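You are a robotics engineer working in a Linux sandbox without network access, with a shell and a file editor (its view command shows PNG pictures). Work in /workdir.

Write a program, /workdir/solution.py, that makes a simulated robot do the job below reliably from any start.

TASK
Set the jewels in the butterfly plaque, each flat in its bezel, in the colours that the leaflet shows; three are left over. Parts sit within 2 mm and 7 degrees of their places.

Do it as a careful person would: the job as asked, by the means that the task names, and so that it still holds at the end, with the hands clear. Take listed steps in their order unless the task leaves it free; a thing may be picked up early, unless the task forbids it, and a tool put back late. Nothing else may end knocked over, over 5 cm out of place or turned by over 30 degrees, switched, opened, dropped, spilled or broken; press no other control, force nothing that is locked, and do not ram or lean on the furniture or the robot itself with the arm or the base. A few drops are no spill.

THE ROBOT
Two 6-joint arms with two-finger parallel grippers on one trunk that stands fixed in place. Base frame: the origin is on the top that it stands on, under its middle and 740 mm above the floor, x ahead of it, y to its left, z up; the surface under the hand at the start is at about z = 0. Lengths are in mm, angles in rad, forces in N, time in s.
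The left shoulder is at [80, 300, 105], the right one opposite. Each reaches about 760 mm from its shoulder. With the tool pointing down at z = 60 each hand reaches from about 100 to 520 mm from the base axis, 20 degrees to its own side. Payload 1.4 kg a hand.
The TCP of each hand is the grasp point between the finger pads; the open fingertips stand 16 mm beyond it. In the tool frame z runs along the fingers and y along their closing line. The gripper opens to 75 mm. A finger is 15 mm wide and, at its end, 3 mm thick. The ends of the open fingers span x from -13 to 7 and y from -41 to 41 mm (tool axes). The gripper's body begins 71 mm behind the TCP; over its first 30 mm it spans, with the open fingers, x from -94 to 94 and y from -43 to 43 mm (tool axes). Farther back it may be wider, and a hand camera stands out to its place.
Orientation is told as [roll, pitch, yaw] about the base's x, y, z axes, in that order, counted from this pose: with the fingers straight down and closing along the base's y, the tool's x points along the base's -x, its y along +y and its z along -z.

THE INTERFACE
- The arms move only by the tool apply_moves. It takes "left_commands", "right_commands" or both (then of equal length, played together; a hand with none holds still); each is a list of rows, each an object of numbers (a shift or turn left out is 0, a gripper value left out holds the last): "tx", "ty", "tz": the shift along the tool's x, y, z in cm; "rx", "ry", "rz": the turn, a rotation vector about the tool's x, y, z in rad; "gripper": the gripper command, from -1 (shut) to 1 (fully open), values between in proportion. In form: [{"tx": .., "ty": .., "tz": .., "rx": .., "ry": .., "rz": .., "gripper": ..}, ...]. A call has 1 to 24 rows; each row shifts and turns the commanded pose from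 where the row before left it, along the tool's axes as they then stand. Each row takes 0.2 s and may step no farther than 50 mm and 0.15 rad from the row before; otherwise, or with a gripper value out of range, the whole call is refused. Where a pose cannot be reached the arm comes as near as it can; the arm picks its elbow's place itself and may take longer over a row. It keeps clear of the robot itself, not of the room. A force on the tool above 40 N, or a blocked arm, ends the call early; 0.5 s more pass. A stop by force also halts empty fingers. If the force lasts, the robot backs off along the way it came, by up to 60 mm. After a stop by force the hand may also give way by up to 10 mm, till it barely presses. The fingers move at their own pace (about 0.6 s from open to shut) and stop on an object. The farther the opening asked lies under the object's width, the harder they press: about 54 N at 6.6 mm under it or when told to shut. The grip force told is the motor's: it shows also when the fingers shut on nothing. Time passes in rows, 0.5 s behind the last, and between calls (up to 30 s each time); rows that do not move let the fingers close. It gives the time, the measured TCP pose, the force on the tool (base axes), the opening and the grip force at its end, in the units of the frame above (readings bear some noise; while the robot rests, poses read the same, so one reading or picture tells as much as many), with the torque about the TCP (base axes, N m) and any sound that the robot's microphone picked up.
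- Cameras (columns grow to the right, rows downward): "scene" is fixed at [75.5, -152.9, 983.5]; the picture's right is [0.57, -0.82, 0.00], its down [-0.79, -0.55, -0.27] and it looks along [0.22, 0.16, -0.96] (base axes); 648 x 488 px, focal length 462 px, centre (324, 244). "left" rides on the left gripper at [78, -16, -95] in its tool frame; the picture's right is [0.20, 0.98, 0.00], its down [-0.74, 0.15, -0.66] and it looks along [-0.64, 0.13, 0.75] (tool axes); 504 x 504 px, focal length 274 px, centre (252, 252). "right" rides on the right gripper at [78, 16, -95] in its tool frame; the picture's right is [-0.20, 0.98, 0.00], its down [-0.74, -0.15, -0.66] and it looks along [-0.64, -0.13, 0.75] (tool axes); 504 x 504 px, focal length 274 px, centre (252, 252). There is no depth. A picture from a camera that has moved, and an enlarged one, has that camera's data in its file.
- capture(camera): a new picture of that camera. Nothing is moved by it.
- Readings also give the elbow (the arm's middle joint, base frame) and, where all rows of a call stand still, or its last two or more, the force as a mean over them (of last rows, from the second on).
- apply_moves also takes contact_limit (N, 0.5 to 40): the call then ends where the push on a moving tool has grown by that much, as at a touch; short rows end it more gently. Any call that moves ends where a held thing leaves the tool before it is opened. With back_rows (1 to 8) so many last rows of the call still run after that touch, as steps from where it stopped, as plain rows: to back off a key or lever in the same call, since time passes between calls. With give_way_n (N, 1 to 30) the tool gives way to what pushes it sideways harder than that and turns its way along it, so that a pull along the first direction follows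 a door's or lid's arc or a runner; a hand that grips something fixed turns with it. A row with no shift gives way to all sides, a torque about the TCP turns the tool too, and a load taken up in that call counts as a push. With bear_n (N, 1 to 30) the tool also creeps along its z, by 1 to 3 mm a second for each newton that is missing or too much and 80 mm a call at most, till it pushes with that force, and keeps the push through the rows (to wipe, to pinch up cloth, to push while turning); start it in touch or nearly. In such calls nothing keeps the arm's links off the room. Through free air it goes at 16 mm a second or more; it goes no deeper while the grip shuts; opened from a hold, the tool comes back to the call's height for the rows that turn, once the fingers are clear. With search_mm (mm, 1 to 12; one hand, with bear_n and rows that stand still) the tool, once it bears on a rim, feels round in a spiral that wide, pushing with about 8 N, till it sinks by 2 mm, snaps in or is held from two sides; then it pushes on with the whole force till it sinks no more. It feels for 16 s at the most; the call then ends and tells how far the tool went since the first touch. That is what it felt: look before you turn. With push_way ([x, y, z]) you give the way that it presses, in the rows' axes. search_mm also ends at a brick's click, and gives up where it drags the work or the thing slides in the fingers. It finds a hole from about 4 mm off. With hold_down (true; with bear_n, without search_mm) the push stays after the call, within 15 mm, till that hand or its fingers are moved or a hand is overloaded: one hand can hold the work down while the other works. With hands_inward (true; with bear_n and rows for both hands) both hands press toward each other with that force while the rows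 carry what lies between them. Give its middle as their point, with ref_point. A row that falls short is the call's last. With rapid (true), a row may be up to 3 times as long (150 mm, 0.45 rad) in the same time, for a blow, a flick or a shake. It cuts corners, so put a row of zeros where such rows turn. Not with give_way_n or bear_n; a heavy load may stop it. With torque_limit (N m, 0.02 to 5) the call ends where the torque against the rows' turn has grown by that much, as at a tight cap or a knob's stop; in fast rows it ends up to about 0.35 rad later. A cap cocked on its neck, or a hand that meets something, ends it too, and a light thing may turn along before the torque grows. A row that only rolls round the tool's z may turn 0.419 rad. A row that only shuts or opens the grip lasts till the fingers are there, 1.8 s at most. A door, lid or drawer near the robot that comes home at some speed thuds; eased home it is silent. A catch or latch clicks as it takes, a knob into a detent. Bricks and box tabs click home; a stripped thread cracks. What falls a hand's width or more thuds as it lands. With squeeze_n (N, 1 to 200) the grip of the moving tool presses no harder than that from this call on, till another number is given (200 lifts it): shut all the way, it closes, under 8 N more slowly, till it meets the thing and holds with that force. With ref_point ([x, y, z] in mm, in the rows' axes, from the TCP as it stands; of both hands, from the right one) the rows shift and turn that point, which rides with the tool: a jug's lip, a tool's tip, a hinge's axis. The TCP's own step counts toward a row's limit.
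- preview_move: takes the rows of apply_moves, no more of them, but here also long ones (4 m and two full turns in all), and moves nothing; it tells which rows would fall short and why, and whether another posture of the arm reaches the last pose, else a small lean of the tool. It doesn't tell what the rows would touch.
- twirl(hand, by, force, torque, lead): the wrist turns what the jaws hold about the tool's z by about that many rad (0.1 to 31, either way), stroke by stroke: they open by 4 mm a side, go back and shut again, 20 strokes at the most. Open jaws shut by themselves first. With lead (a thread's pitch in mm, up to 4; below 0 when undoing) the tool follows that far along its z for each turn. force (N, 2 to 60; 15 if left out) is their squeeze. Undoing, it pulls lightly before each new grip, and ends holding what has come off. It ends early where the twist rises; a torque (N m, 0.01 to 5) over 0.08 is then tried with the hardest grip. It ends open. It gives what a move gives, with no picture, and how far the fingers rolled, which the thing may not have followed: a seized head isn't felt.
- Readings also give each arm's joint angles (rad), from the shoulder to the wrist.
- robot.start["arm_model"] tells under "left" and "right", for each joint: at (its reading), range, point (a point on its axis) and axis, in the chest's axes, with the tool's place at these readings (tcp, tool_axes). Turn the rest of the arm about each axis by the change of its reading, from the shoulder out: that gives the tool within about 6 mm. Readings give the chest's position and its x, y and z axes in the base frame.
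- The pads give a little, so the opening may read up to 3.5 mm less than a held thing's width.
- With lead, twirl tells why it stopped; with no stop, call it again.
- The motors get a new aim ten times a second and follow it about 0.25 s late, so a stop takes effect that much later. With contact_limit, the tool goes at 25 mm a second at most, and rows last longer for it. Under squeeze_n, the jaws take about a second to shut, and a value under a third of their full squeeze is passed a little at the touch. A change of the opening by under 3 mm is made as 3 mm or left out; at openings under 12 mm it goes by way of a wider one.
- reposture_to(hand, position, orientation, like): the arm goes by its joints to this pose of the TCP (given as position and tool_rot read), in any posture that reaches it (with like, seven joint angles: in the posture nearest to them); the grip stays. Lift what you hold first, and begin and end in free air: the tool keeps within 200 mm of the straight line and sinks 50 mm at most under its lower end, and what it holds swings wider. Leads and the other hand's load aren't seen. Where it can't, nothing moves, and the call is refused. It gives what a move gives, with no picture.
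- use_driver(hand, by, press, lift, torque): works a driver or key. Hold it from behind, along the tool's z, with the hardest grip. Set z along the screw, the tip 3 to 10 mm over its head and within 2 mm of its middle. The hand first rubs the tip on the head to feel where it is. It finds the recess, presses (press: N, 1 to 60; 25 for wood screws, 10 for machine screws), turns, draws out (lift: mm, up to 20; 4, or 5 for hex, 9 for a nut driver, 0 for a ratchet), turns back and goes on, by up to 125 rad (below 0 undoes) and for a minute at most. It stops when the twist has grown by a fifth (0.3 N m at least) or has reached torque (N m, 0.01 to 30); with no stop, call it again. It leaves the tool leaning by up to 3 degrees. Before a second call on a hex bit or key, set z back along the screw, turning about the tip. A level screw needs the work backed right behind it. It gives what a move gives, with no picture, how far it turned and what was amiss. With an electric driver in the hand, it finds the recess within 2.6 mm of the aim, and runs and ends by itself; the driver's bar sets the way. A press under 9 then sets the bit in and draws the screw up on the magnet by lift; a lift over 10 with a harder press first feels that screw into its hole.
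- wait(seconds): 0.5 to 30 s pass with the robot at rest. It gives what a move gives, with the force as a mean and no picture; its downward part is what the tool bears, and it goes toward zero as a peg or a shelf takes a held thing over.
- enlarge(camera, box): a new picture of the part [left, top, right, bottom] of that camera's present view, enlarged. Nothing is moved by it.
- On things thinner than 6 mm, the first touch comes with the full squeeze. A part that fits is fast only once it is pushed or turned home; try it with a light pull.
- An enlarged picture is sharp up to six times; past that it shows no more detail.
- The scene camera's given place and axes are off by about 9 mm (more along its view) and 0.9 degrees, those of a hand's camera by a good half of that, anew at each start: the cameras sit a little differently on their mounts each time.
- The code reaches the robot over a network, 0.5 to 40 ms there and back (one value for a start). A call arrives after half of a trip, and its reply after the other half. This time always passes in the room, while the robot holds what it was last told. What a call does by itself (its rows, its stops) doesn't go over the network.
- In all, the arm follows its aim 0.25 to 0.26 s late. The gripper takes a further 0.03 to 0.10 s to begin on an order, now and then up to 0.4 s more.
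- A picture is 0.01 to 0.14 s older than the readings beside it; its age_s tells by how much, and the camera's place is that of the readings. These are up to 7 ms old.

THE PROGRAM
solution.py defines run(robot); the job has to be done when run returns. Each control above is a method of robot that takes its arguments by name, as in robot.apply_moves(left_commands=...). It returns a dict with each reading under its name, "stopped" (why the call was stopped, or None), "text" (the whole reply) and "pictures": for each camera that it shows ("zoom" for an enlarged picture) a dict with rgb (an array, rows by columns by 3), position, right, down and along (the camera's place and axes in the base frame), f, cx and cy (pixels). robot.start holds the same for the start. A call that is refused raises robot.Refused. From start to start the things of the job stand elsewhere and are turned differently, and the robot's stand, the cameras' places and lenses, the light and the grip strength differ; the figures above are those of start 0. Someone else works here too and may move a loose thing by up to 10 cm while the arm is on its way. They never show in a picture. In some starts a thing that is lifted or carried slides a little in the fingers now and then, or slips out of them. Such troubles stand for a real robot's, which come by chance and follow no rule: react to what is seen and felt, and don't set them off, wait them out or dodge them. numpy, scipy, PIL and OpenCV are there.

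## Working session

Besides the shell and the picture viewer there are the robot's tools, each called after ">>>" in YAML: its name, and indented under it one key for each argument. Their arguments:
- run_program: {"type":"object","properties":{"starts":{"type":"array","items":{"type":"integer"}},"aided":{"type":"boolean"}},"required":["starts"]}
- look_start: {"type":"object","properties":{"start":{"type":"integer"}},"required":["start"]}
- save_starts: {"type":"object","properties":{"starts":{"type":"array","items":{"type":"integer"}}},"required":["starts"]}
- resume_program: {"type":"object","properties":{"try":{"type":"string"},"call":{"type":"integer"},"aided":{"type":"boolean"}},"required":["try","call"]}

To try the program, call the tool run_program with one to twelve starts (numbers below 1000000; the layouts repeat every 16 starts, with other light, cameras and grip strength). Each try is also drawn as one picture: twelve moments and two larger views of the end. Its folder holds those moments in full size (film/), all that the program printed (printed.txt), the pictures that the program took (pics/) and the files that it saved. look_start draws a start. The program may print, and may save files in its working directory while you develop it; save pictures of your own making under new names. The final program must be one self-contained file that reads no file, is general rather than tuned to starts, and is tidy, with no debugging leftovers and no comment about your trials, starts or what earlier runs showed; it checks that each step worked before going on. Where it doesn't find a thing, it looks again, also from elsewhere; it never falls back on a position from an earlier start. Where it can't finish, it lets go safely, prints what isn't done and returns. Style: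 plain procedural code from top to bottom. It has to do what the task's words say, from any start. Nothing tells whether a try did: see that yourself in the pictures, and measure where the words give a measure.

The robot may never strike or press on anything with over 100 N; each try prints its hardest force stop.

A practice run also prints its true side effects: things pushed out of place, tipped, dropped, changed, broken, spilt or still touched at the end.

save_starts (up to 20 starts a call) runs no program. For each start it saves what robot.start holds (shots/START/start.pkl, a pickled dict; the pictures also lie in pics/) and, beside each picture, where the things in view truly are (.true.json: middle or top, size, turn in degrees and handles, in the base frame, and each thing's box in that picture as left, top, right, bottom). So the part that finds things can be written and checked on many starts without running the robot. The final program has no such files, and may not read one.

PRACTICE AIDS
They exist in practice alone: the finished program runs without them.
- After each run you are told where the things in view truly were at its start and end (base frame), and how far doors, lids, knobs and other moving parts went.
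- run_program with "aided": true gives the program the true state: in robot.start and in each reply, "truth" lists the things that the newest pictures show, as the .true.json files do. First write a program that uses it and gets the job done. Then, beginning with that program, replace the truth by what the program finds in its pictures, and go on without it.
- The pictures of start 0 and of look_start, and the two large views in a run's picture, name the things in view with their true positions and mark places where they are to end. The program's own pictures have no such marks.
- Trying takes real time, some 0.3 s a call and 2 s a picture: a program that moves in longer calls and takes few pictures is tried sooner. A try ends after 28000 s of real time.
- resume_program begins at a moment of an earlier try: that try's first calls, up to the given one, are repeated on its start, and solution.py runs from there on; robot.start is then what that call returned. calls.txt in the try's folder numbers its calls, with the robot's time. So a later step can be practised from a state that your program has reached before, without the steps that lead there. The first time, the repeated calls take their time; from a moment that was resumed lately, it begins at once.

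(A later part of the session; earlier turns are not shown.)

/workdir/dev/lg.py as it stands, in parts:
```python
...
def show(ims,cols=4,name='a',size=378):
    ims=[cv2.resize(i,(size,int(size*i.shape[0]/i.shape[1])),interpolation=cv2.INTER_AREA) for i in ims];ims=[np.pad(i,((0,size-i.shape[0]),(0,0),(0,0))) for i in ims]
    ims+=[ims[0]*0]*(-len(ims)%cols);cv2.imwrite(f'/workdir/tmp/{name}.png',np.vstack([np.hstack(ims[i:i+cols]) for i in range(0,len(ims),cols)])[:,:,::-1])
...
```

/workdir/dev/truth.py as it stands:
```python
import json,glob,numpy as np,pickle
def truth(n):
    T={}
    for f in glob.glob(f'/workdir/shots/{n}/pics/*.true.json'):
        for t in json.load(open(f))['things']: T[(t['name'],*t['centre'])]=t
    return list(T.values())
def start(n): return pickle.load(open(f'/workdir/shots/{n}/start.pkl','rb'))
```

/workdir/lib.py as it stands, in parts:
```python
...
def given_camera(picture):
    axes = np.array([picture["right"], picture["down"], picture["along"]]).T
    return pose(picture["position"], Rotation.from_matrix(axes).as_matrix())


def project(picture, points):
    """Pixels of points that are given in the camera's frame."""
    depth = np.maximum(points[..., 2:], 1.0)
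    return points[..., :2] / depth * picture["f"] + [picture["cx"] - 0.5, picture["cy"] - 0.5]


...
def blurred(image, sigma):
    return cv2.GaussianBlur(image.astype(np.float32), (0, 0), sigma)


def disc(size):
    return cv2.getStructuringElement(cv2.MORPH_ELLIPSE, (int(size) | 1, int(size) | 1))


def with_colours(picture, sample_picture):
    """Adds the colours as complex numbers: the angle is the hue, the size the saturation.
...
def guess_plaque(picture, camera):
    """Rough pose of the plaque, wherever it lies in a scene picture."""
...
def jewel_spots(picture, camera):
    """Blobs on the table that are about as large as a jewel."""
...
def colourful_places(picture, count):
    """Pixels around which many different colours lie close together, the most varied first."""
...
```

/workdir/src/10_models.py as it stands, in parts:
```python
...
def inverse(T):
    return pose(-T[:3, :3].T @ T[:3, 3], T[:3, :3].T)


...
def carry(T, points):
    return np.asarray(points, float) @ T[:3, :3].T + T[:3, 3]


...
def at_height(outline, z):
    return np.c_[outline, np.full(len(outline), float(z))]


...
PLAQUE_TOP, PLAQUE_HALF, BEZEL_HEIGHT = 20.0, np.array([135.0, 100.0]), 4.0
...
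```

>>> run_program:
  starts: [0,1,2,3,4,6,7,8,10,11,13,14]

```text
start 0: the program ran to its end; ended at 1 s after 5 calls; force stops 0; side effects: none; picture: runs/010_start0/film.png
truly, at the start (base frame, mm): butterfly plaque middle [329.0, 122.0, 12.0], turned -17.0 degrees; yellow round jewel middle [328.0, 346.0, 12.0], turned -22.0 degrees; red oblong jewel middle [195.0, -167.0, 12.0], turned 6.0 degrees; blue marquise jewel middle [267.0, -229.0, 12.0], turned 17.0 degrees; purple teardrop jewel middle [203.0, -235.0, 12.0], turned -10.0 degrees; pink round jewel middle [263.0, 360.0, 12.0], turned -38.0 degrees; teal hexagon jewel middle [261.0, -161.0, 12.0], turned 26.0 degrees; green oval jewel middle [342.0, 413.0, 12.0], turned 0.0 degrees; orange square jewel middle [278.0, 427.0, 12.0], turned -12.0 degrees; purple teardrop jewel middle [394.0, -148.0, 12.0], turned 28.0 degrees; teal hexagon jewel middle [399.0, -216.0, 12.0], turned 39.0 degrees; green oval jewel middle [392.0, 332.0, 12.0], turned -33.0 degrees; orange square jewel middle [327.0, -155.0, 12.0], turned 9.0 degrees; green teardrop jewel middle [335.0, -222.0, 12.0], turned 12.0 degrees; blue round jewel middle [407.0, 398.0, 12.0], turned -14.0 degrees; jewel tray middle [303.0, 386.0, 5.0], turned -102.0 degrees
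truly, at the end (base frame, mm): butterfly plaque middle [329.0, 122.0, 12.0], turned -17.0 degrees; yellow round jewel middle [328.0, 346.0, 12.0], turned -22.0 degrees; red oblong jewel middle [195.0, -167.0, 12.0], turned 6.0 degrees; blue marquise jewel middle [267.0, -229.0, 12.0], turned 17.0 degrees; purple teardrop jewel middle [203.0, -235.0, 12.0], turned -10.0 degrees; pink round jewel middle [263.0, 360.0, 12.0], turned -38.0 degrees; teal hexagon jewel middle [261.0, -161.0, 12.0], turned 26.0 degrees; green oval jewel middle [342.0, 413.0, 12.0], turned 0.0 degrees; orange square jewel middle [278.0, 427.0, 12.0], turned -12.0 degrees; purple teardrop jewel middle [394.0, -148.0, 12.0], turned 28.0 degrees; teal hexagon jewel middle [399.0, -216.0, 12.0], turned 39.0 degrees; green oval jewel middle [392.0, 332.0, 12.0], turned -33.0 degrees; orange square jewel middle [327.0, -155.0, 12.0], turned 9.0 degrees; green teardrop jewel middle [335.0, -222.0, 12.0], turned 12.0 degrees; blue round jewel middle [407.0, 398.0, 12.0], turned -14.0 degrees; jewel tray middle [303.0, 386.0, 5.0], turned -102.0 degrees
[404 142] [-134, -2, 49, -179, -179, -22, -22, -94, -94, 20, 20, 133, 133]
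[352 109] [-133, -2, 48, -178, -179, -21, -21, -94, -94, 20, 20, 132, 133]
[393 289] None
[423  76] None
calls 5 robot time 0 real 4 cpu 1

start 1: the program ran to its end; ended at 0 s after 5 calls; force stops 0; side effects: none; picture: runs/010_start1/film.png
truly, at the start (base frame, mm): butterfly plaque middle [336.0, 9.0, 12.0], turned 85.0 degrees; yellow round jewel middle [372.0, 282.0, 12.0], turned -1.0 degrees; red oblong jewel middle [191.0, -295.0, 12.0], turned 21.0 degrees; blue marquise jewel middle [277.0, -336.0, 12.0], turned 31.0 degrees; purple teardrop jewel middle [216.0, -359.0, 12.0], turned 4.0 degrees; pink round jewel middle [307.0, 272.0, 12.0], turned -17.0 degrees; teal hexagon jewel middle [253.0, -272.0, 12.0], turned 40.0 degrees; green oval jewel middle [362.0, 349.0, 12.0], turned 20.0 degrees; orange square jewel middle [297.0, 339.0, 12.0], turned 9.0 degrees; purple teardrop jewel middle [379.0, -226.0, 12.0], turned 42.0 degrees; pink round jewel middle [231.0, 330.0, 12.0], turned 12.0 degrees; teal hexagon jewel middle [401.0, -291.0, 12.0], turned 54.0 degrees; green oval jewel middle [437.0, 291.0, 12.0], turned -12.0 degrees; orange square jewel middle [316.0, -250.0, 12.0], turned 24.0 degrees; blue round jewel middle [427.0, 359.0, 12.0], turned 7.0 degrees; jewel tray middle [334.0, 310.0, 5.0], turned -82.0 degrees
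truly, at the end (base frame, mm): butterfly plaque middle [336.0, 9.0, 12.0], turned 85.0 degrees; yellow round jewel middle [372.0, 282.0, 12.0], turned -1.0 degrees; red oblong jewel middle [191.0, -295.0, 12.0], turned 21.0 degrees; blue marquise jewel middle [277.0, -336.0, 12.0], turned 31.0 degrees; purple teardrop jewel middle [216.0, -359.0, 12.0], turned 4.0 degrees; pink round jewel middle [307.0, 272.0, 12.0], turned -17.0 degrees; teal hexagon jewel middle [253.0, -272.0, 12.0], turned 40.0 degrees; green oval jewel middle [362.0, 349.0, 12.0], turned 20.0 degrees; orange square jewel middle [297.0, 339.0, 12.0], turned 9.0 degrees; purple teardrop jewel middle [379.0, -226.0, 12.0], turned 42.0 degrees; pink round jewel middle [231.0, 330.0, 12.0], turned 12.0 degrees; teal hexagon jewel middle [401.0, -291.0, 12.0], turned 54.0 degrees; green oval jewel middle [437.0, 291.0, 12.0], turned -12.0 degrees; orange square jewel middle [316.0, -250.0, 12.0], turned 24.0 degrees; blue round jewel middle [427.0, 359.0, 12.0], turned 7.0 degrees; jewel tray middle [334.0, 310.0, 5.0], turned -82.0 degrees
[208 124] [-134, -1, 47, 180, 180, -19, -19, -90, -91, 21, 21, 130, 130]
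[260 104] [-133, -1, 48, -179, 180, -20, -20, -92, -92, 20, 21, 130, 130]
[176 139] [-133, 0, 47, 180, -180, -19, -20, -91, -90, 21, 20, 130, 129]
[293  92] [-133, 0, 48, 180, -180, -20, -19, -92, -92, 20, 21, 130, 131]
calls 5 robot time 0 real 4 cpu 1

start 2: the program ran to its end; ended at 0 s after 5 calls; force stops 0; side effects: none; picture: runs/010_start2/film.png
truly, at the start (base frame, mm): butterfly plaque middle [225.0, 43.0, 12.0], turned -179.0 degrees; yellow round jewel middle [391.0, 267.0, 12.0], turned 0.0 degrees; red oblong jewel middle [208.0, -151.0, 12.0], turned -7.0 degrees; blue marquise jewel middle [264.0, -228.0, 12.0], turned 3.0 degrees; purple teardrop jewel middle [200.0, -219.0, 12.0], turned -24.0 degrees; pink round jewel middle [326.0, 256.0, 12.0], turned -16.0 degrees; teal hexagon jewel middle [273.0, -161.0, 12.0], turned 12.0 degrees; green oval jewel middle [380.0, 334.0, 12.0], turned 21.0 degrees; orange square jewel middle [314.0, 323.0, 12.0], turned 10.0 degrees; purple teardrop jewel middle [406.0, -179.0, 12.0], turned 14.0 degrees; pink round jewel middle [249.0, 312.0, 12.0], turned 13.0 degrees; teal hexagon jewel middle [394.0, -246.0, 12.0], turned 26.0 degrees; green oval jewel middle [456.0, 278.0, 12.0], turned -11.0 degrees; orange square jewel middle [339.0, -170.0, 12.0], turned -4.0 degrees; jewel tray middle [353.0, 295.0, 5.0], turned -80.0 degrees; blue round jewel middle [445.0, 345.0, 12.0], turned 8.0 degrees
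truly, at the end (base frame, mm): butterfly plaque middle [225.0, 43.0, 12.0], turned -179.0 degrees; yellow round jewel middle [391.0, 267.0, 12.0], turned 0.0 degrees; red oblong jewel middle [208.0, -151.0, 12.0], turned -7.0 degrees; blue marquise jewel middle [264.0, -228.0, 12.0], turned 3.0 degrees; purple teardrop jewel middle [200.0, -219.0, 12.0], turned -24.0 degrees; pink round jewel middle [326.0, 256.0, 12.0], turned -16.0 degrees; teal hexagon jewel middle [273.0, -161.0, 12.0], turned 12.0 degrees; green oval jewel middle [380.0, 334.0, 12.0], turned 21.0 degrees; orange square jewel middle [314.0, 323.0, 12.0], turned 10.0 degrees; purple teardrop jewel middle [406.0, -179.0, 12.0], turned 14.0 degrees; pink round jewel middle [249.0, 312.0, 12.0], turned 13.0 degrees; teal hexagon jewel middle [394.0, -246.0, 12.0], turned 26.0 degrees; green oval jewel middle [456.0, 278.0, 12.0], turned -11.0 degrees; orange square jewel middle [339.0, -170.0, 12.0], turned -4.0 degrees; jewel tray middle [353.0, 295.0, 5.0], turned -80.0 degrees; blue round jewel middle [445.0, 345.0, 12.0], turned 8.0 degrees
[357  82] [-134, -1, 48, 180, 180, -20, -19, -92, -92, 20, 20, 131, 131]
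[308  85] [-134, -1, 47, 179, 180, -19, -19, -91, -91, 20, 20, 131, 131]
[273  88] [-134, -1, 47, 180, 179, -19, -19, -91, -91, 20, 20, 131, 131]
[392  78] [-134, -1, 48, 180, 180, -19, -19, -92, -92, 20, 20, 132, 131]
calls 5 robot time 0 real 4 cpu 1

start 3: the program ran to its end; ended at 1 s after 5 calls; force stops 0; side effects: none; picture: runs/010_start3/film.png
truly, at the start (base frame, mm): butterfly plaque middle [240.0, 63.0, 12.0], turned -84.0 degrees; yellow round jewel middle [318.0, 273.0, 12.0], turned -9.0 degrees; red oblong jewel middle [192.0, -168.0, 12.0], turned -2.0 degrees; blue marquise jewel middle [254.0, -239.0, 12.0], turned 9.0 degrees; purple teardrop jewel middle [190.0, -236.0, 12.0], turned -19.0 degrees; pink round jewel middle [252.0, 273.0, 12.0], turned -25.0 degrees; teal hexagon jewel middle [258.0, -171.0, 12.0], turned 17.0 degrees; green oval jewel middle [317.0, 341.0, 12.0], turned 13.0 degrees; orange square jewel middle [251.0, 341.0, 12.0], turned 1.0 degrees; purple teardrop jewel middle [391.0, -177.0, 12.0], turned 19.0 degrees; pink round jewel middle [185.0, 340.0, 12.0], turned 4.0 degrees; teal hexagon jewel middle [386.0, -245.0, 12.0], turned 31.0 degrees; green oval jewel middle [384.0, 274.0, 12.0], turned -20.0 degrees; orange square jewel middle [324.0, -174.0, 12.0], turned 1.0 degrees; blue round jewel middle [383.0, 342.0, 12.0], turned -1.0 degrees; green teardrop jewel middle [322.0, -242.0, 12.0], turned 4.0 degrees
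truly, at the end (base frame, mm): butterfly plaque middle [240.0, 63.0, 12.0], turned -84.0 degrees; yellow round jewel middle [318.0, 273.0, 12.0], turned -9.0 degrees; red oblong jewel middle [192.0, -168.0, 12.0], turned -2.0 degrees; blue marquise jewel middle [254.0, -239.0, 12.0], turned 9.0 degrees; purple teardrop jewel middle [190.0, -236.0, 12.0], turned -19.0 degrees; pink round jewel middle [252.0, 273.0, 12.0], turned -25.0 degrees; teal hexagon jewel middle [258.0, -171.0, 12.0], turned 17.0 degrees; green oval jewel middle [317.0, 341.0, 12.0], turned 13.0 degrees; orange square jewel middle [251.0, 341.0, 12.0], turned 1.0 degrees; purple teardrop jewel middle [391.0, -177.0, 12.0], turned 19.0 degrees; pink round jewel middle [185.0, 340.0, 12.0], turned 4.0 degrees; teal hexagon jewel middle [386.0, -245.0, 12.0], turned 31.0 degrees; green oval jewel middle [384.0, 274.0, 12.0], turned -20.0 degrees; orange square jewel middle [324.0, -174.0, 12.0], turned 1.0 degrees; blue round jewel middle [383.0, 342.0, 12.0], turned -1.0 degrees; green teardrop jewel middle [322.0, -242.0, 12.0], turned 4.0 degrees
[345  93] [-134, -1, 48, 179, -180, -19, -19, -92, -92, 20, 20, 131, 131]
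[282  86] [-134, -1, 47, 180, 179, -19, -19, -91, -91, 20, 20, 131, 131]
[380  92] [-134, -1, 48, 179, 180, -19, -19, -92, -93, 20, 20, 131, 131]
[247  85] [-135, -1, 47, 180, 179, -20, -19, -91, -91, 20, 20, 131, 131]
calls 5 robot time 0 real 4 cpu 1

start 4: the program ran to its end; ended at 0 s after 5 calls; force stops 0; side effects: none; picture: runs/010_start4/film.png
truly, at the start (base frame, mm): butterfly plaque middle [297.0, 0.0, 12.0], turned -14.0 degrees; yellow round jewel middle [343.0, 266.0, 12.0], turned 8.0 degrees; red oblong jewel middle [207.0, -210.0, 12.0], turned -11.0 degrees; blue marquise jewel middle [257.0, -290.0, 12.0], turned -1.0 degrees; purple teardrop jewel middle [194.0, -277.0, 12.0], turned -28.0 degrees; pink round jewel middle [280.0, 247.0, 12.0], turned -8.0 degrees; teal hexagon jewel middle [271.0, -224.0, 12.0], turned 8.0 degrees; green oval jewel middle [324.0, 331.0, 12.0], turned 29.0 degrees; orange square jewel middle [260.0, 312.0, 12.0], turned 18.0 degrees; purple teardrop jewel middle [402.0, -251.0, 12.0], turned 10.0 degrees; pink round jewel middle [197.0, 292.0, 12.0], turned 20.0 degrees; teal hexagon jewel middle [386.0, -318.0, 12.0], turned 22.0 degrees; green oval jewel middle [407.0, 285.0, 12.0], turned -4.0 degrees; orange square jewel middle [336.0, -237.0, 12.0], turned -8.0 degrees; blue round jewel middle [387.0, 350.0, 12.0], turned 16.0 degrees; green teardrop jewel middle [324.0, -304.0, 12.0], turned -6.0 degrees
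truly, at the end (base frame, mm): butterfly plaque middle [297.0, 0.0, 12.0], turned -14.0 degrees; yellow round jewel middle [343.0, 266.0, 12.0], turned 8.0 degrees; red oblong jewel middle [207.0, -210.0, 12.0], turned -11.0 degrees; blue marquise jewel middle [257.0, -290.0, 12.0], turned -1.0 degrees; purple teardrop jewel middle [194.0, -277.0, 12.0], turned -28.0 degrees; pink round jewel middle [280.0, 247.0, 12.0], turned -8.0 degrees; teal hexagon jewel middle [271.0, -224.0, 12.0], turned 8.0 degrees; green oval jewel middle [324.0, 331.0, 12.0], turned 29.0 degrees; orange square jewel middle [260.0, 312.0, 12.0], turned 18.0 degrees; purple teardrop jewel middle [402.0, -251.0, 12.0], turned 10.0 degrees; pink round jewel middle [197.0, 292.0, 12.0], turned 20.0 degrees; teal hexagon jewel middle [386.0, -318.0, 12.0], turned 22.0 degrees; green oval jewel middle [407.0, 285.0, 12.0], turned -4.0 degrees; orange square jewel middle [336.0, -237.0, 12.0], turned -8.0 degrees; blue round jewel middle [387.0, 350.0, 12.0], turned 16.0 degrees; green teardrop jewel middle [324.0, -304.0, 12.0], turned -6.0 degrees
[185 129] [-134, -1, 47, 180, 180, -19, -19, -92, -92, 20, 20, 132, 132]
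[238 105] [-134, -2, 47, 180, -180, -19, -20, -93, -92, 20, 20, 132, 132]
[154 146] [-134, -1, 47, 180, 180, -19, -19, -92, -92, 20, 20, 132, 132]
[266  84] [-134, -1, 47, 180, -180, -19, -19, -92, -93, 20, 20, 132, 132]
calls 5 robot time 0 real 4 cpu 1

start 6: the program ran to its end; ended at 1 s after 5 calls; force stops 0; side effects: none; picture: runs/010_start6/film.png
truly, at the start (base frame, mm): butterfly plaque middle [335.0, 202.0, 12.0], turned -89.0 degrees; yellow round jewel middle [339.0, 445.0, 12.0], turned -9.0 degrees; red oblong jewel middle [180.0, -14.0, 12.0], turned -20.0 degrees; blue marquise jewel middle [219.0, -101.0, 12.0], turned -9.0 degrees; purple teardrop jewel middle [158.0, -79.0, 12.0], turned -36.0 degrees; pink round jewel middle [273.0, 444.0, 12.0], turned -25.0 degrees; teal hexagon jewel middle [242.0, -37.0, 12.0], turned 0.0 degrees; green oval jewel middle [338.0, 513.0, 12.0], turned 12.0 degrees; orange square jewel middle [272.0, 512.0, 12.0], turned 1.0 degrees; purple teardrop jewel middle [368.0, -83.0, 12.0], turned 2.0 degrees; pink round jewel middle [206.0, 512.0, 12.0], turned 4.0 degrees; teal hexagon jewel middle [342.0, -147.0, 12.0], turned 13.0 degrees; green oval jewel middle [405.0, 445.0, 12.0], turned -20.0 degrees; orange square jewel middle [304.0, -60.0, 12.0], turned -17.0 degrees; pink oval jewel middle [207.0, 444.0, 12.0], turned -10.0 degrees; jewel tray middle [306.0, 479.0, 5.0], turned -90.0 degrees
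truly, at the end (base frame, mm): butterfly plaque middle [335.0, 202.0, 12.0], turned -89.0 degrees; yellow round jewel middle [339.0, 445.0, 12.0], turned -9.0 degrees; red oblong jewel middle [180.0, -14.0, 12.0], turned -20.0 degrees; blue marquise jewel middle [219.0, -101.0, 12.0], turned -9.0 degrees; purple teardrop jewel middle [158.0, -79.0, 12.0], turned -36.0 degrees; pink round jewel middle [273.0, 444.0, 12.0], turned -25.0 degrees; teal hexagon jewel middle [242.0, -37.0, 12.0], turned 0.0 degrees; green oval jewel middle [338.0, 513.0, 12.0], turned 12.0 degrees; orange square jewel middle [272.0, 512.0, 12.0], turned 1.0 degrees; purple teardrop jewel middle [368.0, -83.0, 12.0], turned 2.0 degrees; pink round jewel middle [206.0, 512.0, 12.0], turned 4.0 degrees; teal hexagon jewel middle [342.0, -147.0, 12.0], turned 13.0 degrees; green oval jewel middle [405.0, 445.0, 12.0], turned -20.0 degrees; orange square jewel middle [304.0, -60.0, 12.0], turned -17.0 degrees; pink oval jewel middle [207.0, 444.0, 12.0], turned -10.0 degrees; jewel tray middle [306.0, 479.0, 5.0], turned -90.0 degrees
[219 132] [-134, -2, 47, 180, 180, -19, -19, -92, -92, 20, 20, 132, 132]
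[171 161] [-135, -1, 47, 180, 179, -19, -19, -92, -91, 20, 20, 132, 133]
[247 111] [-134, -2, 47, 180, 180, -19, -19, -92, -92, 20, 20, 132, 132]
[143 182] [-134, -1, 47, 180, 180, -19, -19, -91, -91, 20, 20, 132, 132]
calls 5 robot time 0 real 4 cpu 1

start 7: the program ran to its end; ended at 0 s after 5 calls; force stops 0; side effects: none; picture: runs/010_start7/film.png
truly, at the start (base frame, mm): butterfly plaque middle [224.0, -10.0, 12.0], turned 18.0 degrees; yellow round jewel middle [335.0, 297.0, 12.0], turned 20.0 degrees; red oblong jewel middle [184.0, -213.0, 12.0], turned 0.0 degrees; blue marquise jewel middle [249.0, -282.0, 12.0], turned 10.0 degrees; purple teardrop jewel middle [184.0, -281.0, 12.0], turned -17.0 degrees; pink round jewel middle [278.0, 265.0, 12.0], turned 4.0 degrees; teal hexagon jewel middle [250.0, -214.0, 12.0], turned 19.0 degrees; green oval jewel middle [302.0, 356.0, 12.0], turned 41.0 degrees; orange square jewel middle [244.0, 324.0, 12.0], turned 30.0 degrees; purple teardrop jewel middle [384.0, -216.0, 12.0], turned 21.0 degrees; pink round jewel middle [187.0, 292.0, 12.0], turned 33.0 degrees; teal hexagon jewel middle [381.0, -285.0, 12.0], turned 32.0 degrees; green oval jewel middle [393.0, 329.0, 12.0], turned 8.0 degrees; orange square jewel middle [316.0, -216.0, 12.0], turned 3.0 degrees; green teardrop jewel middle [316.0, -283.0, 12.0], turned 5.0 degrees; blue round jewel middle [360.0, 388.0, 12.0], turned 28.0 degrees
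truly, at the end (base frame, mm): butterfly plaque middle [224.0, -10.0, 12.0], turned 18.0 degrees; yellow round jewel middle [335.0, 297.0, 12.0], turned 20.0 degrees; red oblong jewel middle [184.0, -213.0, 12.0], turned 0.0 degrees; blue marquise jewel middle [249.0, -282.0, 12.0], turned 10.0 degrees; purple teardrop jewel middle [184.0, -281.0, 12.0], turned -17.0 degrees; pink round jewel middle [278.0, 265.0, 12.0], turned 4.0 degrees; teal hexagon jewel middle [250.0, -214.0, 12.0], turned 19.0 degrees; green oval jewel middle [302.0, 356.0, 12.0], turned 41.0 degrees; orange square jewel middle [244.0, 324.0, 12.0], turned 30.0 degrees; purple teardrop jewel middle [384.0, -216.0, 12.0], turned 21.0 degrees; pink round jewel middle [187.0, 292.0, 12.0], turned 33.0 degrees; teal hexagon jewel middle [381.0, -285.0, 12.0], turned 32.0 degrees; green oval jewel middle [393.0, 329.0, 12.0], turned 8.0 degrees; orange square jewel middle [316.0, -216.0, 12.0], turned 3.0 degrees; green teardrop jewel middle [316.0, -283.0, 12.0], turned 5.0 degrees; blue round jewel middle [360.0, 388.0, 12.0], turned 28.0 degrees
[416  99] [-134, -2, 46, -180, -180, -19, -19, -92, -92, 19, 19, 133, 133]
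[343  88] [-135, -2, 46, 180, 180, -19, -19, -92, -91, 19, 19, 133, 134]
[310  76] [-135, -2, 46, 180, 180, -20, -20, -92, -91, 20, 20, 133, 133]
[381  98] [-135, -2, 46, 180, 180, -20, -20, -92, -91, 20, 20, 133, 133]
calls 5 robot time 0 real 4 cpu 1

start 8: the program ran to its end; ended at 1 s after 5 calls; force stops 0; side effects: none; picture: runs/010_start8/film.png
truly, at the start (base frame, mm): butterfly plaque middle [294.0, 226.0, 12.0], turned -10.0 degrees; yellow round jewel middle [290.0, 448.0, 12.0], turned -23.0 degrees; red oblong jewel middle [241.0, 11.0, 12.0], turned -4.0 degrees; blue marquise jewel middle [301.0, -62.0, 12.0], turned 7.0 degrees; purple teardrop jewel middle [237.0, -57.0, 12.0], turned -21.0 degrees; pink round jewel middle [226.0, 464.0, 12.0], turned -39.0 degrees; teal hexagon jewel middle [306.0, 6.0, 12.0], turned 15.0 degrees; green oval jewel middle [307.0, 514.0, 12.0], turned -2.0 degrees; orange square jewel middle [243.0, 530.0, 12.0], turned -13.0 degrees; purple teardrop jewel middle [440.0, -5.0, 12.0], turned 17.0 degrees; pink round jewel middle [179.0, 546.0, 12.0], turned -11.0 degrees; teal hexagon jewel middle [432.0, -73.0, 12.0], turned 29.0 degrees; green oval jewel middle [354.0, 432.0, 12.0], turned -35.0 degrees; orange square jewel middle [372.0, 0.0, 12.0], turned -1.0 degrees; blue round jewel middle [371.0, 498.0, 12.0], turned -15.0 degrees; leaflet middle [630.0, 203.0, 133.0], turned -90.0 degrees
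truly, at the end (base frame, mm): butterfly plaque middle [294.0, 226.0, 12.0], turned -10.0 degrees; yellow round jewel middle [290.0, 448.0, 12.0], turned -23.0 degrees; red oblong jewel middle [241.0, 11.0, 12.0], turned -4.0 degrees; blue marquise jewel middle [301.0, -62.0, 12.0], turned 7.0 degrees; purple teardrop jewel middle [237.0, -57.0, 12.0], turned -21.0 degrees; pink round jewel middle [226.0, 464.0, 12.0], turned -39.0 degrees; teal hexagon jewel middle [306.0, 6.0, 12.0], turned 15.0 degrees; green oval jewel middle [307.0, 514.0, 12.0], turned -2.0 degrees; orange square jewel middle [243.0, 530.0, 12.0], turned -13.0 degrees; purple teardrop jewel middle [440.0, -5.0, 12.0], turned 17.0 degrees; pink round jewel middle [179.0, 546.0, 12.0], turned -11.0 degrees; teal hexagon jewel middle [432.0, -73.0, 12.0], turned 29.0 degrees; green oval jewel middle [354.0, 432.0, 12.0], turned -35.0 degrees; orange square jewel middle [372.0, 0.0, 12.0], turned -1.0 degrees; blue round jewel middle [371.0, 498.0, 12.0], turned -15.0 degrees; leaflet middle [630.0, 203.0, 133.0], turned -90.0 degrees
[249 111] [-134, -1, 49, 179, 179, -20, -19, -92, -92, 21, 20, 131, 131]
[206 135] [-134, -1, 49, 179, 179, -20, -19, -92, -92, 21, 20, 131, 131]
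[220  39] None
[277  90] [-134, -1, 49, 180, 180, -20, -19, -92, -92, 21, 21, 131, 131]
calls 5 robot time 0 real 5 cpu 1

start 10: the program ran to its end; ended at 1 s after 5 calls; force stops 0; side effects: none; picture: runs/010_start10/film.png
truly, at the start (base frame, mm): butterfly plaque middle [212.0, 4.0, 12.0], turned 179.0 degrees; yellow round jewel middle [366.0, 224.0, 12.0], turned -5.0 degrees; red oblong jewel middle [274.0, -183.0, 12.0], turned -5.0 degrees; blue marquise jewel middle [332.0, -258.0, 12.0], turned 6.0 degrees; purple teardrop jewel middle [268.0, -252.0, 12.0], turned -22.0 degrees; pink round jewel middle [300.0, 219.0, 12.0], turned -21.0 degrees; teal hexagon jewel middle [339.0, -190.0, 12.0], turned 14.0 degrees; green oval jewel middle [361.0, 292.0, 12.0], turned 16.0 degrees; orange square jewel middle [295.0, 287.0, 12.0], turned 5.0 degrees; purple teardrop jewel middle [472.0, -203.0, 12.0], turned 16.0 degrees; pink round jewel middle [230.0, 282.0, 12.0], turned 8.0 degrees; teal hexagon jewel middle [464.0, -271.0, 12.0], turned 28.0 degrees; green oval jewel middle [432.0, 229.0, 12.0], turned -17.0 degrees; orange square jewel middle [405.0, -197.0, 12.0], turned -2.0 degrees; blue round jewel middle [427.0, 297.0, 12.0], turned 3.0 degrees; green teardrop jewel middle [400.0, -265.0, 12.0], turned 1.0 degrees
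truly, at the end (base frame, mm): butterfly plaque middle [212.0, 4.0, 12.0], turned 179.0 degrees; yellow round jewel middle [366.0, 224.0, 12.0], turned -5.0 degrees; red oblong jewel middle [274.0, -183.0, 12.0], turned -5.0 degrees; blue marquise jewel middle [332.0, -258.0, 12.0], turned 6.0 degrees; purple teardrop jewel middle [268.0, -252.0, 12.0], turned -22.0 degrees; pink round jewel middle [300.0, 219.0, 12.0], turned -21.0 degrees; teal hexagon jewel middle [339.0, -190.0, 12.0], turned 14.0 degrees; green oval jewel middle [361.0, 292.0, 12.0], turned 16.0 degrees; orange square jewel middle [295.0, 287.0, 12.0], turned 5.0 degrees; purple teardrop jewel middle [472.0, -203.0, 12.0], turned 16.0 degrees; pink round jewel middle [230.0, 282.0, 12.0], turned 8.0 degrees; teal hexagon jewel middle [464.0, -271.0, 12.0], turned 28.0 degrees; green oval jewel middle [432.0, 229.0, 12.0], turned -17.0 degrees; orange square jewel middle [405.0, -197.0, 12.0], turned -2.0 degrees; blue round jewel middle [427.0, 297.0, 12.0], turned 3.0 degrees; green teardrop jewel middle [400.0, -265.0, 12.0], turned 1.0 degrees
[458 114] [-134, -2, 47, -180, 180, -19, -19, -92, -92, 20, 20, 132, 132]
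[386  92] [-134, -2, 46, 180, -179, -20, -19, -91, -92, 20, 20, 132, 133]
[420 101] [-134, -2, 47, 180, -180, -20, -20, -91, -91, 20, 20, 132, 132]
[492 123] [-134, -1, 47, -180, 180, -19, -19, -92, -92, 20, 20, 132, 132]
calls 5 robot time 0 real 4 cpu 1

start 11: the program ran to its end; ended at 1 s after 5 calls; force stops 0; side effects: none; picture: runs/010_start11/film.png
truly, at the start (base frame, mm): butterfly plaque middle [320.0, 106.0, 12.0], turned -161.0 degrees; yellow round jewel middle [358.0, 371.0, 12.0], turned -26.0 degrees; red oblong jewel middle [180.0, -154.0, 12.0], turned 7.0 degrees; blue marquise jewel middle [253.0, -214.0, 12.0], turned 18.0 degrees; purple teardrop jewel middle [189.0, -222.0, 12.0], turned -9.0 degrees; pink round jewel middle [294.0, 390.0, 12.0], turned -42.0 degrees; teal hexagon jewel middle [245.0, -146.0, 12.0], turned 27.0 degrees; green oval jewel middle [377.0, 436.0, 12.0], turned -5.0 degrees; orange square jewel middle [314.0, 455.0, 12.0], turned -16.0 degrees; purple teardrop jewel middle [378.0, -131.0, 12.0], turned 29.0 degrees; teal hexagon jewel middle [384.0, -199.0, 12.0], turned 40.0 degrees; green oval jewel middle [421.0, 352.0, 12.0], turned -37.0 degrees; orange square jewel middle [311.0, -139.0, 12.0], turned 10.0 degrees; green teardrop jewel middle [320.0, -206.0, 12.0], turned 13.0 degrees; blue round jewel middle [440.0, 417.0, 12.0], turned -18.0 degrees; jewel tray middle [336.0, 413.0, 5.0], turned -107.0 degrees
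truly, at the end (base frame, mm): butterfly plaque middle [320.0, 106.0, 12.0], turned -161.0 degrees; yellow round jewel middle [358.0, 371.0, 12.0], turned -26.0 degrees; red oblong jewel middle [180.0, -154.0, 12.0], turned 7.0 degrees; blue marquise jewel middle [253.0, -214.0, 12.0], turned 18.0 degrees; purple teardrop jewel middle [189.0, -222.0, 12.0], turned -9.0 degrees; pink round jewel middle [294.0, 390.0, 12.0], turned -42.0 degrees; teal hexagon jewel middle [245.0, -146.0, 12.0], turned 27.0 degrees; green oval jewel middle [377.0, 436.0, 12.0], turned -5.0 degrees; orange square jewel middle [314.0, 455.0, 12.0], turned -16.0 degrees; purple teardrop jewel middle [378.0, -131.0, 12.0], turned 29.0 degrees; teal hexagon jewel middle [384.0, -199.0, 12.0], turned 40.0 degrees; green oval jewel middle [421.0, 352.0, 12.0], turned -37.0 degrees; orange square jewel middle [311.0, -139.0, 12.0], turned 10.0 degrees; green teardrop jewel middle [320.0, -206.0, 12.0], turned 13.0 degrees; blue round jewel middle [440.0, 417.0, 12.0], turned -18.0 degrees; jewel tray middle [336.0, 413.0, 5.0], turned -107.0 degrees
[386 136] [-134, -2, 48, -179, -179, -22, -22, -94, -94, 20, 20, 133, 133]
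[348 108] [-134, -2, 49, -179, -179, -21, -21, -94, -94, 20, 20, 133, 133]
[382 289] None
[320  87] [-134, -2, 48, -179, -179, -21, -22, -94, -94, 20, 20, 133, 133]
calls 5 robot time 0 real 4 cpu 1

start 13: the program ran to its end; ended at 0 s after 5 calls; force stops 0; side effects: none; picture: runs/010_start13/film.png
truly, at the start (base frame, mm): butterfly plaque middle [352.0, 217.0, 12.0], turned -86.0 degrees; yellow round jewel middle [333.0, 442.0, 12.0], turned -19.0 degrees; red oblong jewel middle [135.0, -74.0, 12.0], turned 20.0 degrees; blue marquise jewel middle [220.0, -116.0, 12.0], turned 31.0 degrees; purple teardrop jewel middle [159.0, -138.0, 12.0], turned 4.0 degrees; pink round jewel middle [268.0, 453.0, 12.0], turned -35.0 degrees; teal hexagon jewel middle [197.0, -52.0, 12.0], turned 40.0 degrees; green oval jewel middle [344.0, 509.0, 12.0], turned 3.0 degrees; orange square jewel middle [279.0, 520.0, 12.0], turned -9.0 degrees; purple teardrop jewel middle [323.0, -7.0, 12.0], turned 42.0 degrees; pink round jewel middle [214.0, 530.0, 12.0], turned -6.0 degrees; teal hexagon jewel middle [344.0, -73.0, 12.0], turned 53.0 degrees; green oval jewel middle [398.0, 431.0, 12.0], turned -30.0 degrees; orange square jewel middle [259.0, -30.0, 12.0], turned 23.0 degrees; pink oval jewel middle [203.0, 463.0, 12.0], turned -20.0 degrees; jewel tray middle [306.0, 481.0, 5.0], turned -99.0 degrees
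truly, at the end (base frame, mm): butterfly plaque middle [352.0, 217.0, 12.0], turned -86.0 degrees; yellow round jewel middle [333.0, 442.0, 12.0], turned -19.0 degrees; red oblong jewel middle [135.0, -74.0, 12.0], turned 20.0 degrees; blue marquise jewel middle [220.0, -116.0, 12.0], turned 31.0 degrees; purple teardrop jewel middle [159.0, -138.0, 12.0], turned 4.0 degrees; pink round jewel middle [268.0, 453.0, 12.0], turned -35.0 degrees; teal hexagon jewel middle [197.0, -52.0, 12.0], turned 40.0 degrees; green oval jewel middle [344.0, 509.0, 12.0], turned 3.0 degrees; orange square jewel middle [279.0, 520.0, 12.0], turned -9.0 degrees; purple teardrop jewel middle [323.0, -7.0, 12.0], turned 42.0 degrees; pink round jewel middle [214.0, 530.0, 12.0], turned -6.0 degrees; teal hexagon jewel middle [344.0, -73.0, 12.0], turned 53.0 degrees; green oval jewel middle [398.0, 431.0, 12.0], turned -30.0 degrees; orange square jewel middle [259.0, -30.0, 12.0], turned 23.0 degrees; pink oval jewel middle [203.0, 463.0, 12.0], turned -20.0 degrees; jewel tray middle [306.0, 481.0, 5.0], turned -99.0 degrees
[292  73] [-134, -1, 46, 179, 180, -19, -18, -91, -91, 20, 20, 131, 131]
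[234  81] [-134, -1, 46, 179, 179, -18, -18, -89, -90, 20, 19, 130, 131]
[325  61] [-134, -1, 47, 180, 179, -18, -19, -91, -91, 19, 19, 131, 131]
[200  90] [-134, -1, 46, 179, 179, -18, -18, -90, -90, 20, 20, 132, 131]
calls 5 robot time 0 real 4 cpu 1

start 14: the program ran to its end; ended at 1 s after 5 calls; force stops 0; side effects: none; picture: runs/010_start14/film.png
truly, at the start (base frame, mm): butterfly plaque middle [250.0, -89.0, 12.0], turned 160.0 degrees; yellow round jewel middle [311.0, 145.0, 12.0], turned 1.0 degrees; red oblong jewel middle [220.0, -343.0, 12.0], turned 3.0 degrees; blue marquise jewel middle [289.0, -408.0, 12.0], turned 14.0 degrees; pink round jewel middle [246.0, 134.0, 12.0], turned -16.0 degrees; teal hexagon jewel middle [286.0, -340.0, 12.0], turned 23.0 degrees; green oval jewel middle [300.0, 212.0, 12.0], turned 22.0 degrees; orange square jewel middle [235.0, 201.0, 12.0], turned 11.0 degrees; purple teardrop jewel middle [420.0, -334.0, 12.0], turned 25.0 degrees; pink round jewel middle [170.0, 189.0, 12.0], turned 13.0 degrees; teal hexagon jewel middle [421.0, -402.0, 12.0], turned 36.0 degrees; green oval jewel middle [376.0, 156.0, 12.0], turned -11.0 degrees; orange square jewel middle [352.0, -337.0, 12.0], turned 6.0 degrees; blue round jewel middle [365.0, 223.0, 12.0], turned 9.0 degrees; green teardrop jewel middle [357.0, -405.0, 12.0], turned 9.0 degrees; jewel tray middle [321.0, -373.0, 5.0], turned -88.0 degrees
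truly, at the end (base frame, mm): butterfly plaque middle [250.0, -89.0, 12.0], turned 160.0 degrees; yellow round jewel middle [311.0, 145.0, 12.0], turned 1.0 degrees; red oblong jewel middle [220.0, -343.0, 12.0], turned 3.0 degrees; blue marquise jewel middle [289.0, -408.0, 12.0], turned 14.0 degrees; pink round jewel middle [246.0, 134.0, 12.0], turned -16.0 degrees; teal hexagon jewel middle [286.0, -340.0, 12.0], turned 23.0 degrees; green oval jewel middle [300.0, 212.0, 12.0], turned 22.0 degrees; orange square jewel middle [235.0, 201.0, 12.0], turned 11.0 degrees; purple teardrop jewel middle [420.0, -334.0, 12.0], turned 25.0 degrees; pink round jewel middle [170.0, 189.0, 12.0], turned 13.0 degrees; teal hexagon jewel middle [421.0, -402.0, 12.0], turned 36.0 degrees; green oval jewel middle [376.0, 156.0, 12.0], turned -11.0 degrees; orange square jewel middle [352.0, -337.0, 12.0], turned 6.0 degrees; blue round jewel middle [365.0, 223.0, 12.0], turned 9.0 degrees; green teardrop jewel middle [357.0, -405.0, 12.0], turned 9.0 degrees; jewel tray middle [321.0, -373.0, 5.0], turned -88.0 degrees
[171 160] [-134, -2, 47, -180, -180, -20, -20, -92, -92, 20, 19, 133, 133]
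[224 109] [-134, -2, 47, -180, -180, -20, -19, -93, -93, 20, 20, 133, 133]
[192 132] [-135, -2, 47, 180, -180, -19, -19, -93, -93, 19, 20, 133, 133]
[249  84] [-135, -2, 47, 180, -180, -19, -20, -93, -93, 19, 20, 133, 133]
calls 5 robot time 0 real 4 cpu 1
```

```bash
cd /workdir
cd dev; cat > t8.py <<'E'
from lg import *
from truth import *
def leaflet_outline(picture, camera, plaque):
    level = np.log(blurred(picture["rgb"].mean(-1), 0.7) + 10)
    column, row = next(colourful_places(picture, 1))
    paper = cv2.morphologyEx(level, cv2.MORPH_CLOSE, disc(9))
    printed = (paper - level > 0.15) & (paper > blurred(paper, 8)[row, column] - 0.3)
    corners = carry(inverse(camera) @ plaque, at_height((PLAQUE_HALF + 10) * [(1, 1), (-1, 1), (-1, -1), (1, -1)], 0))
    printed = cv2.fillPoly(printed.astype(np.uint8), [project(picture, corners).astype(np.int32)], 0)
    labels = ndimage.label(cv2.morphologyEx((blurred(printed, 6) > 0.1).astype(np.uint8), cv2.MORPH_OPEN, disc(25)))[0]
    return cv2.convexHull(np.argwhere(labels == labels[row, column])[:, ::-1].astype(np.int32))[:, 0],printed
ims=[]
for n in range(16):
    p=start(n)['pictures']['scene'];P=with_colours(p,p);im=p['rgb'].copy();C=given_camera(p)
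    h,pr=leaflet_outline(P,C,guess_plaque(P,C));im[pr>0]=(0,0,255);cv2.polylines(im,[h],True,(255,0,0),2)
    for s in jewel_spots(P,C): cv2.circle(im,tuple(s.middle.astype(int).tolist()),5,(255,255,0),1)
    ims.append(im)
show(ims,4,size=400)
im=cv2.imread('../tmp/a.png');cv2.imwrite('../tmp/a.png',np.vstack([im[k*400:k*400+302] for k in range(4)]))
E
python3 t8.py
```

```text
(no output)
```

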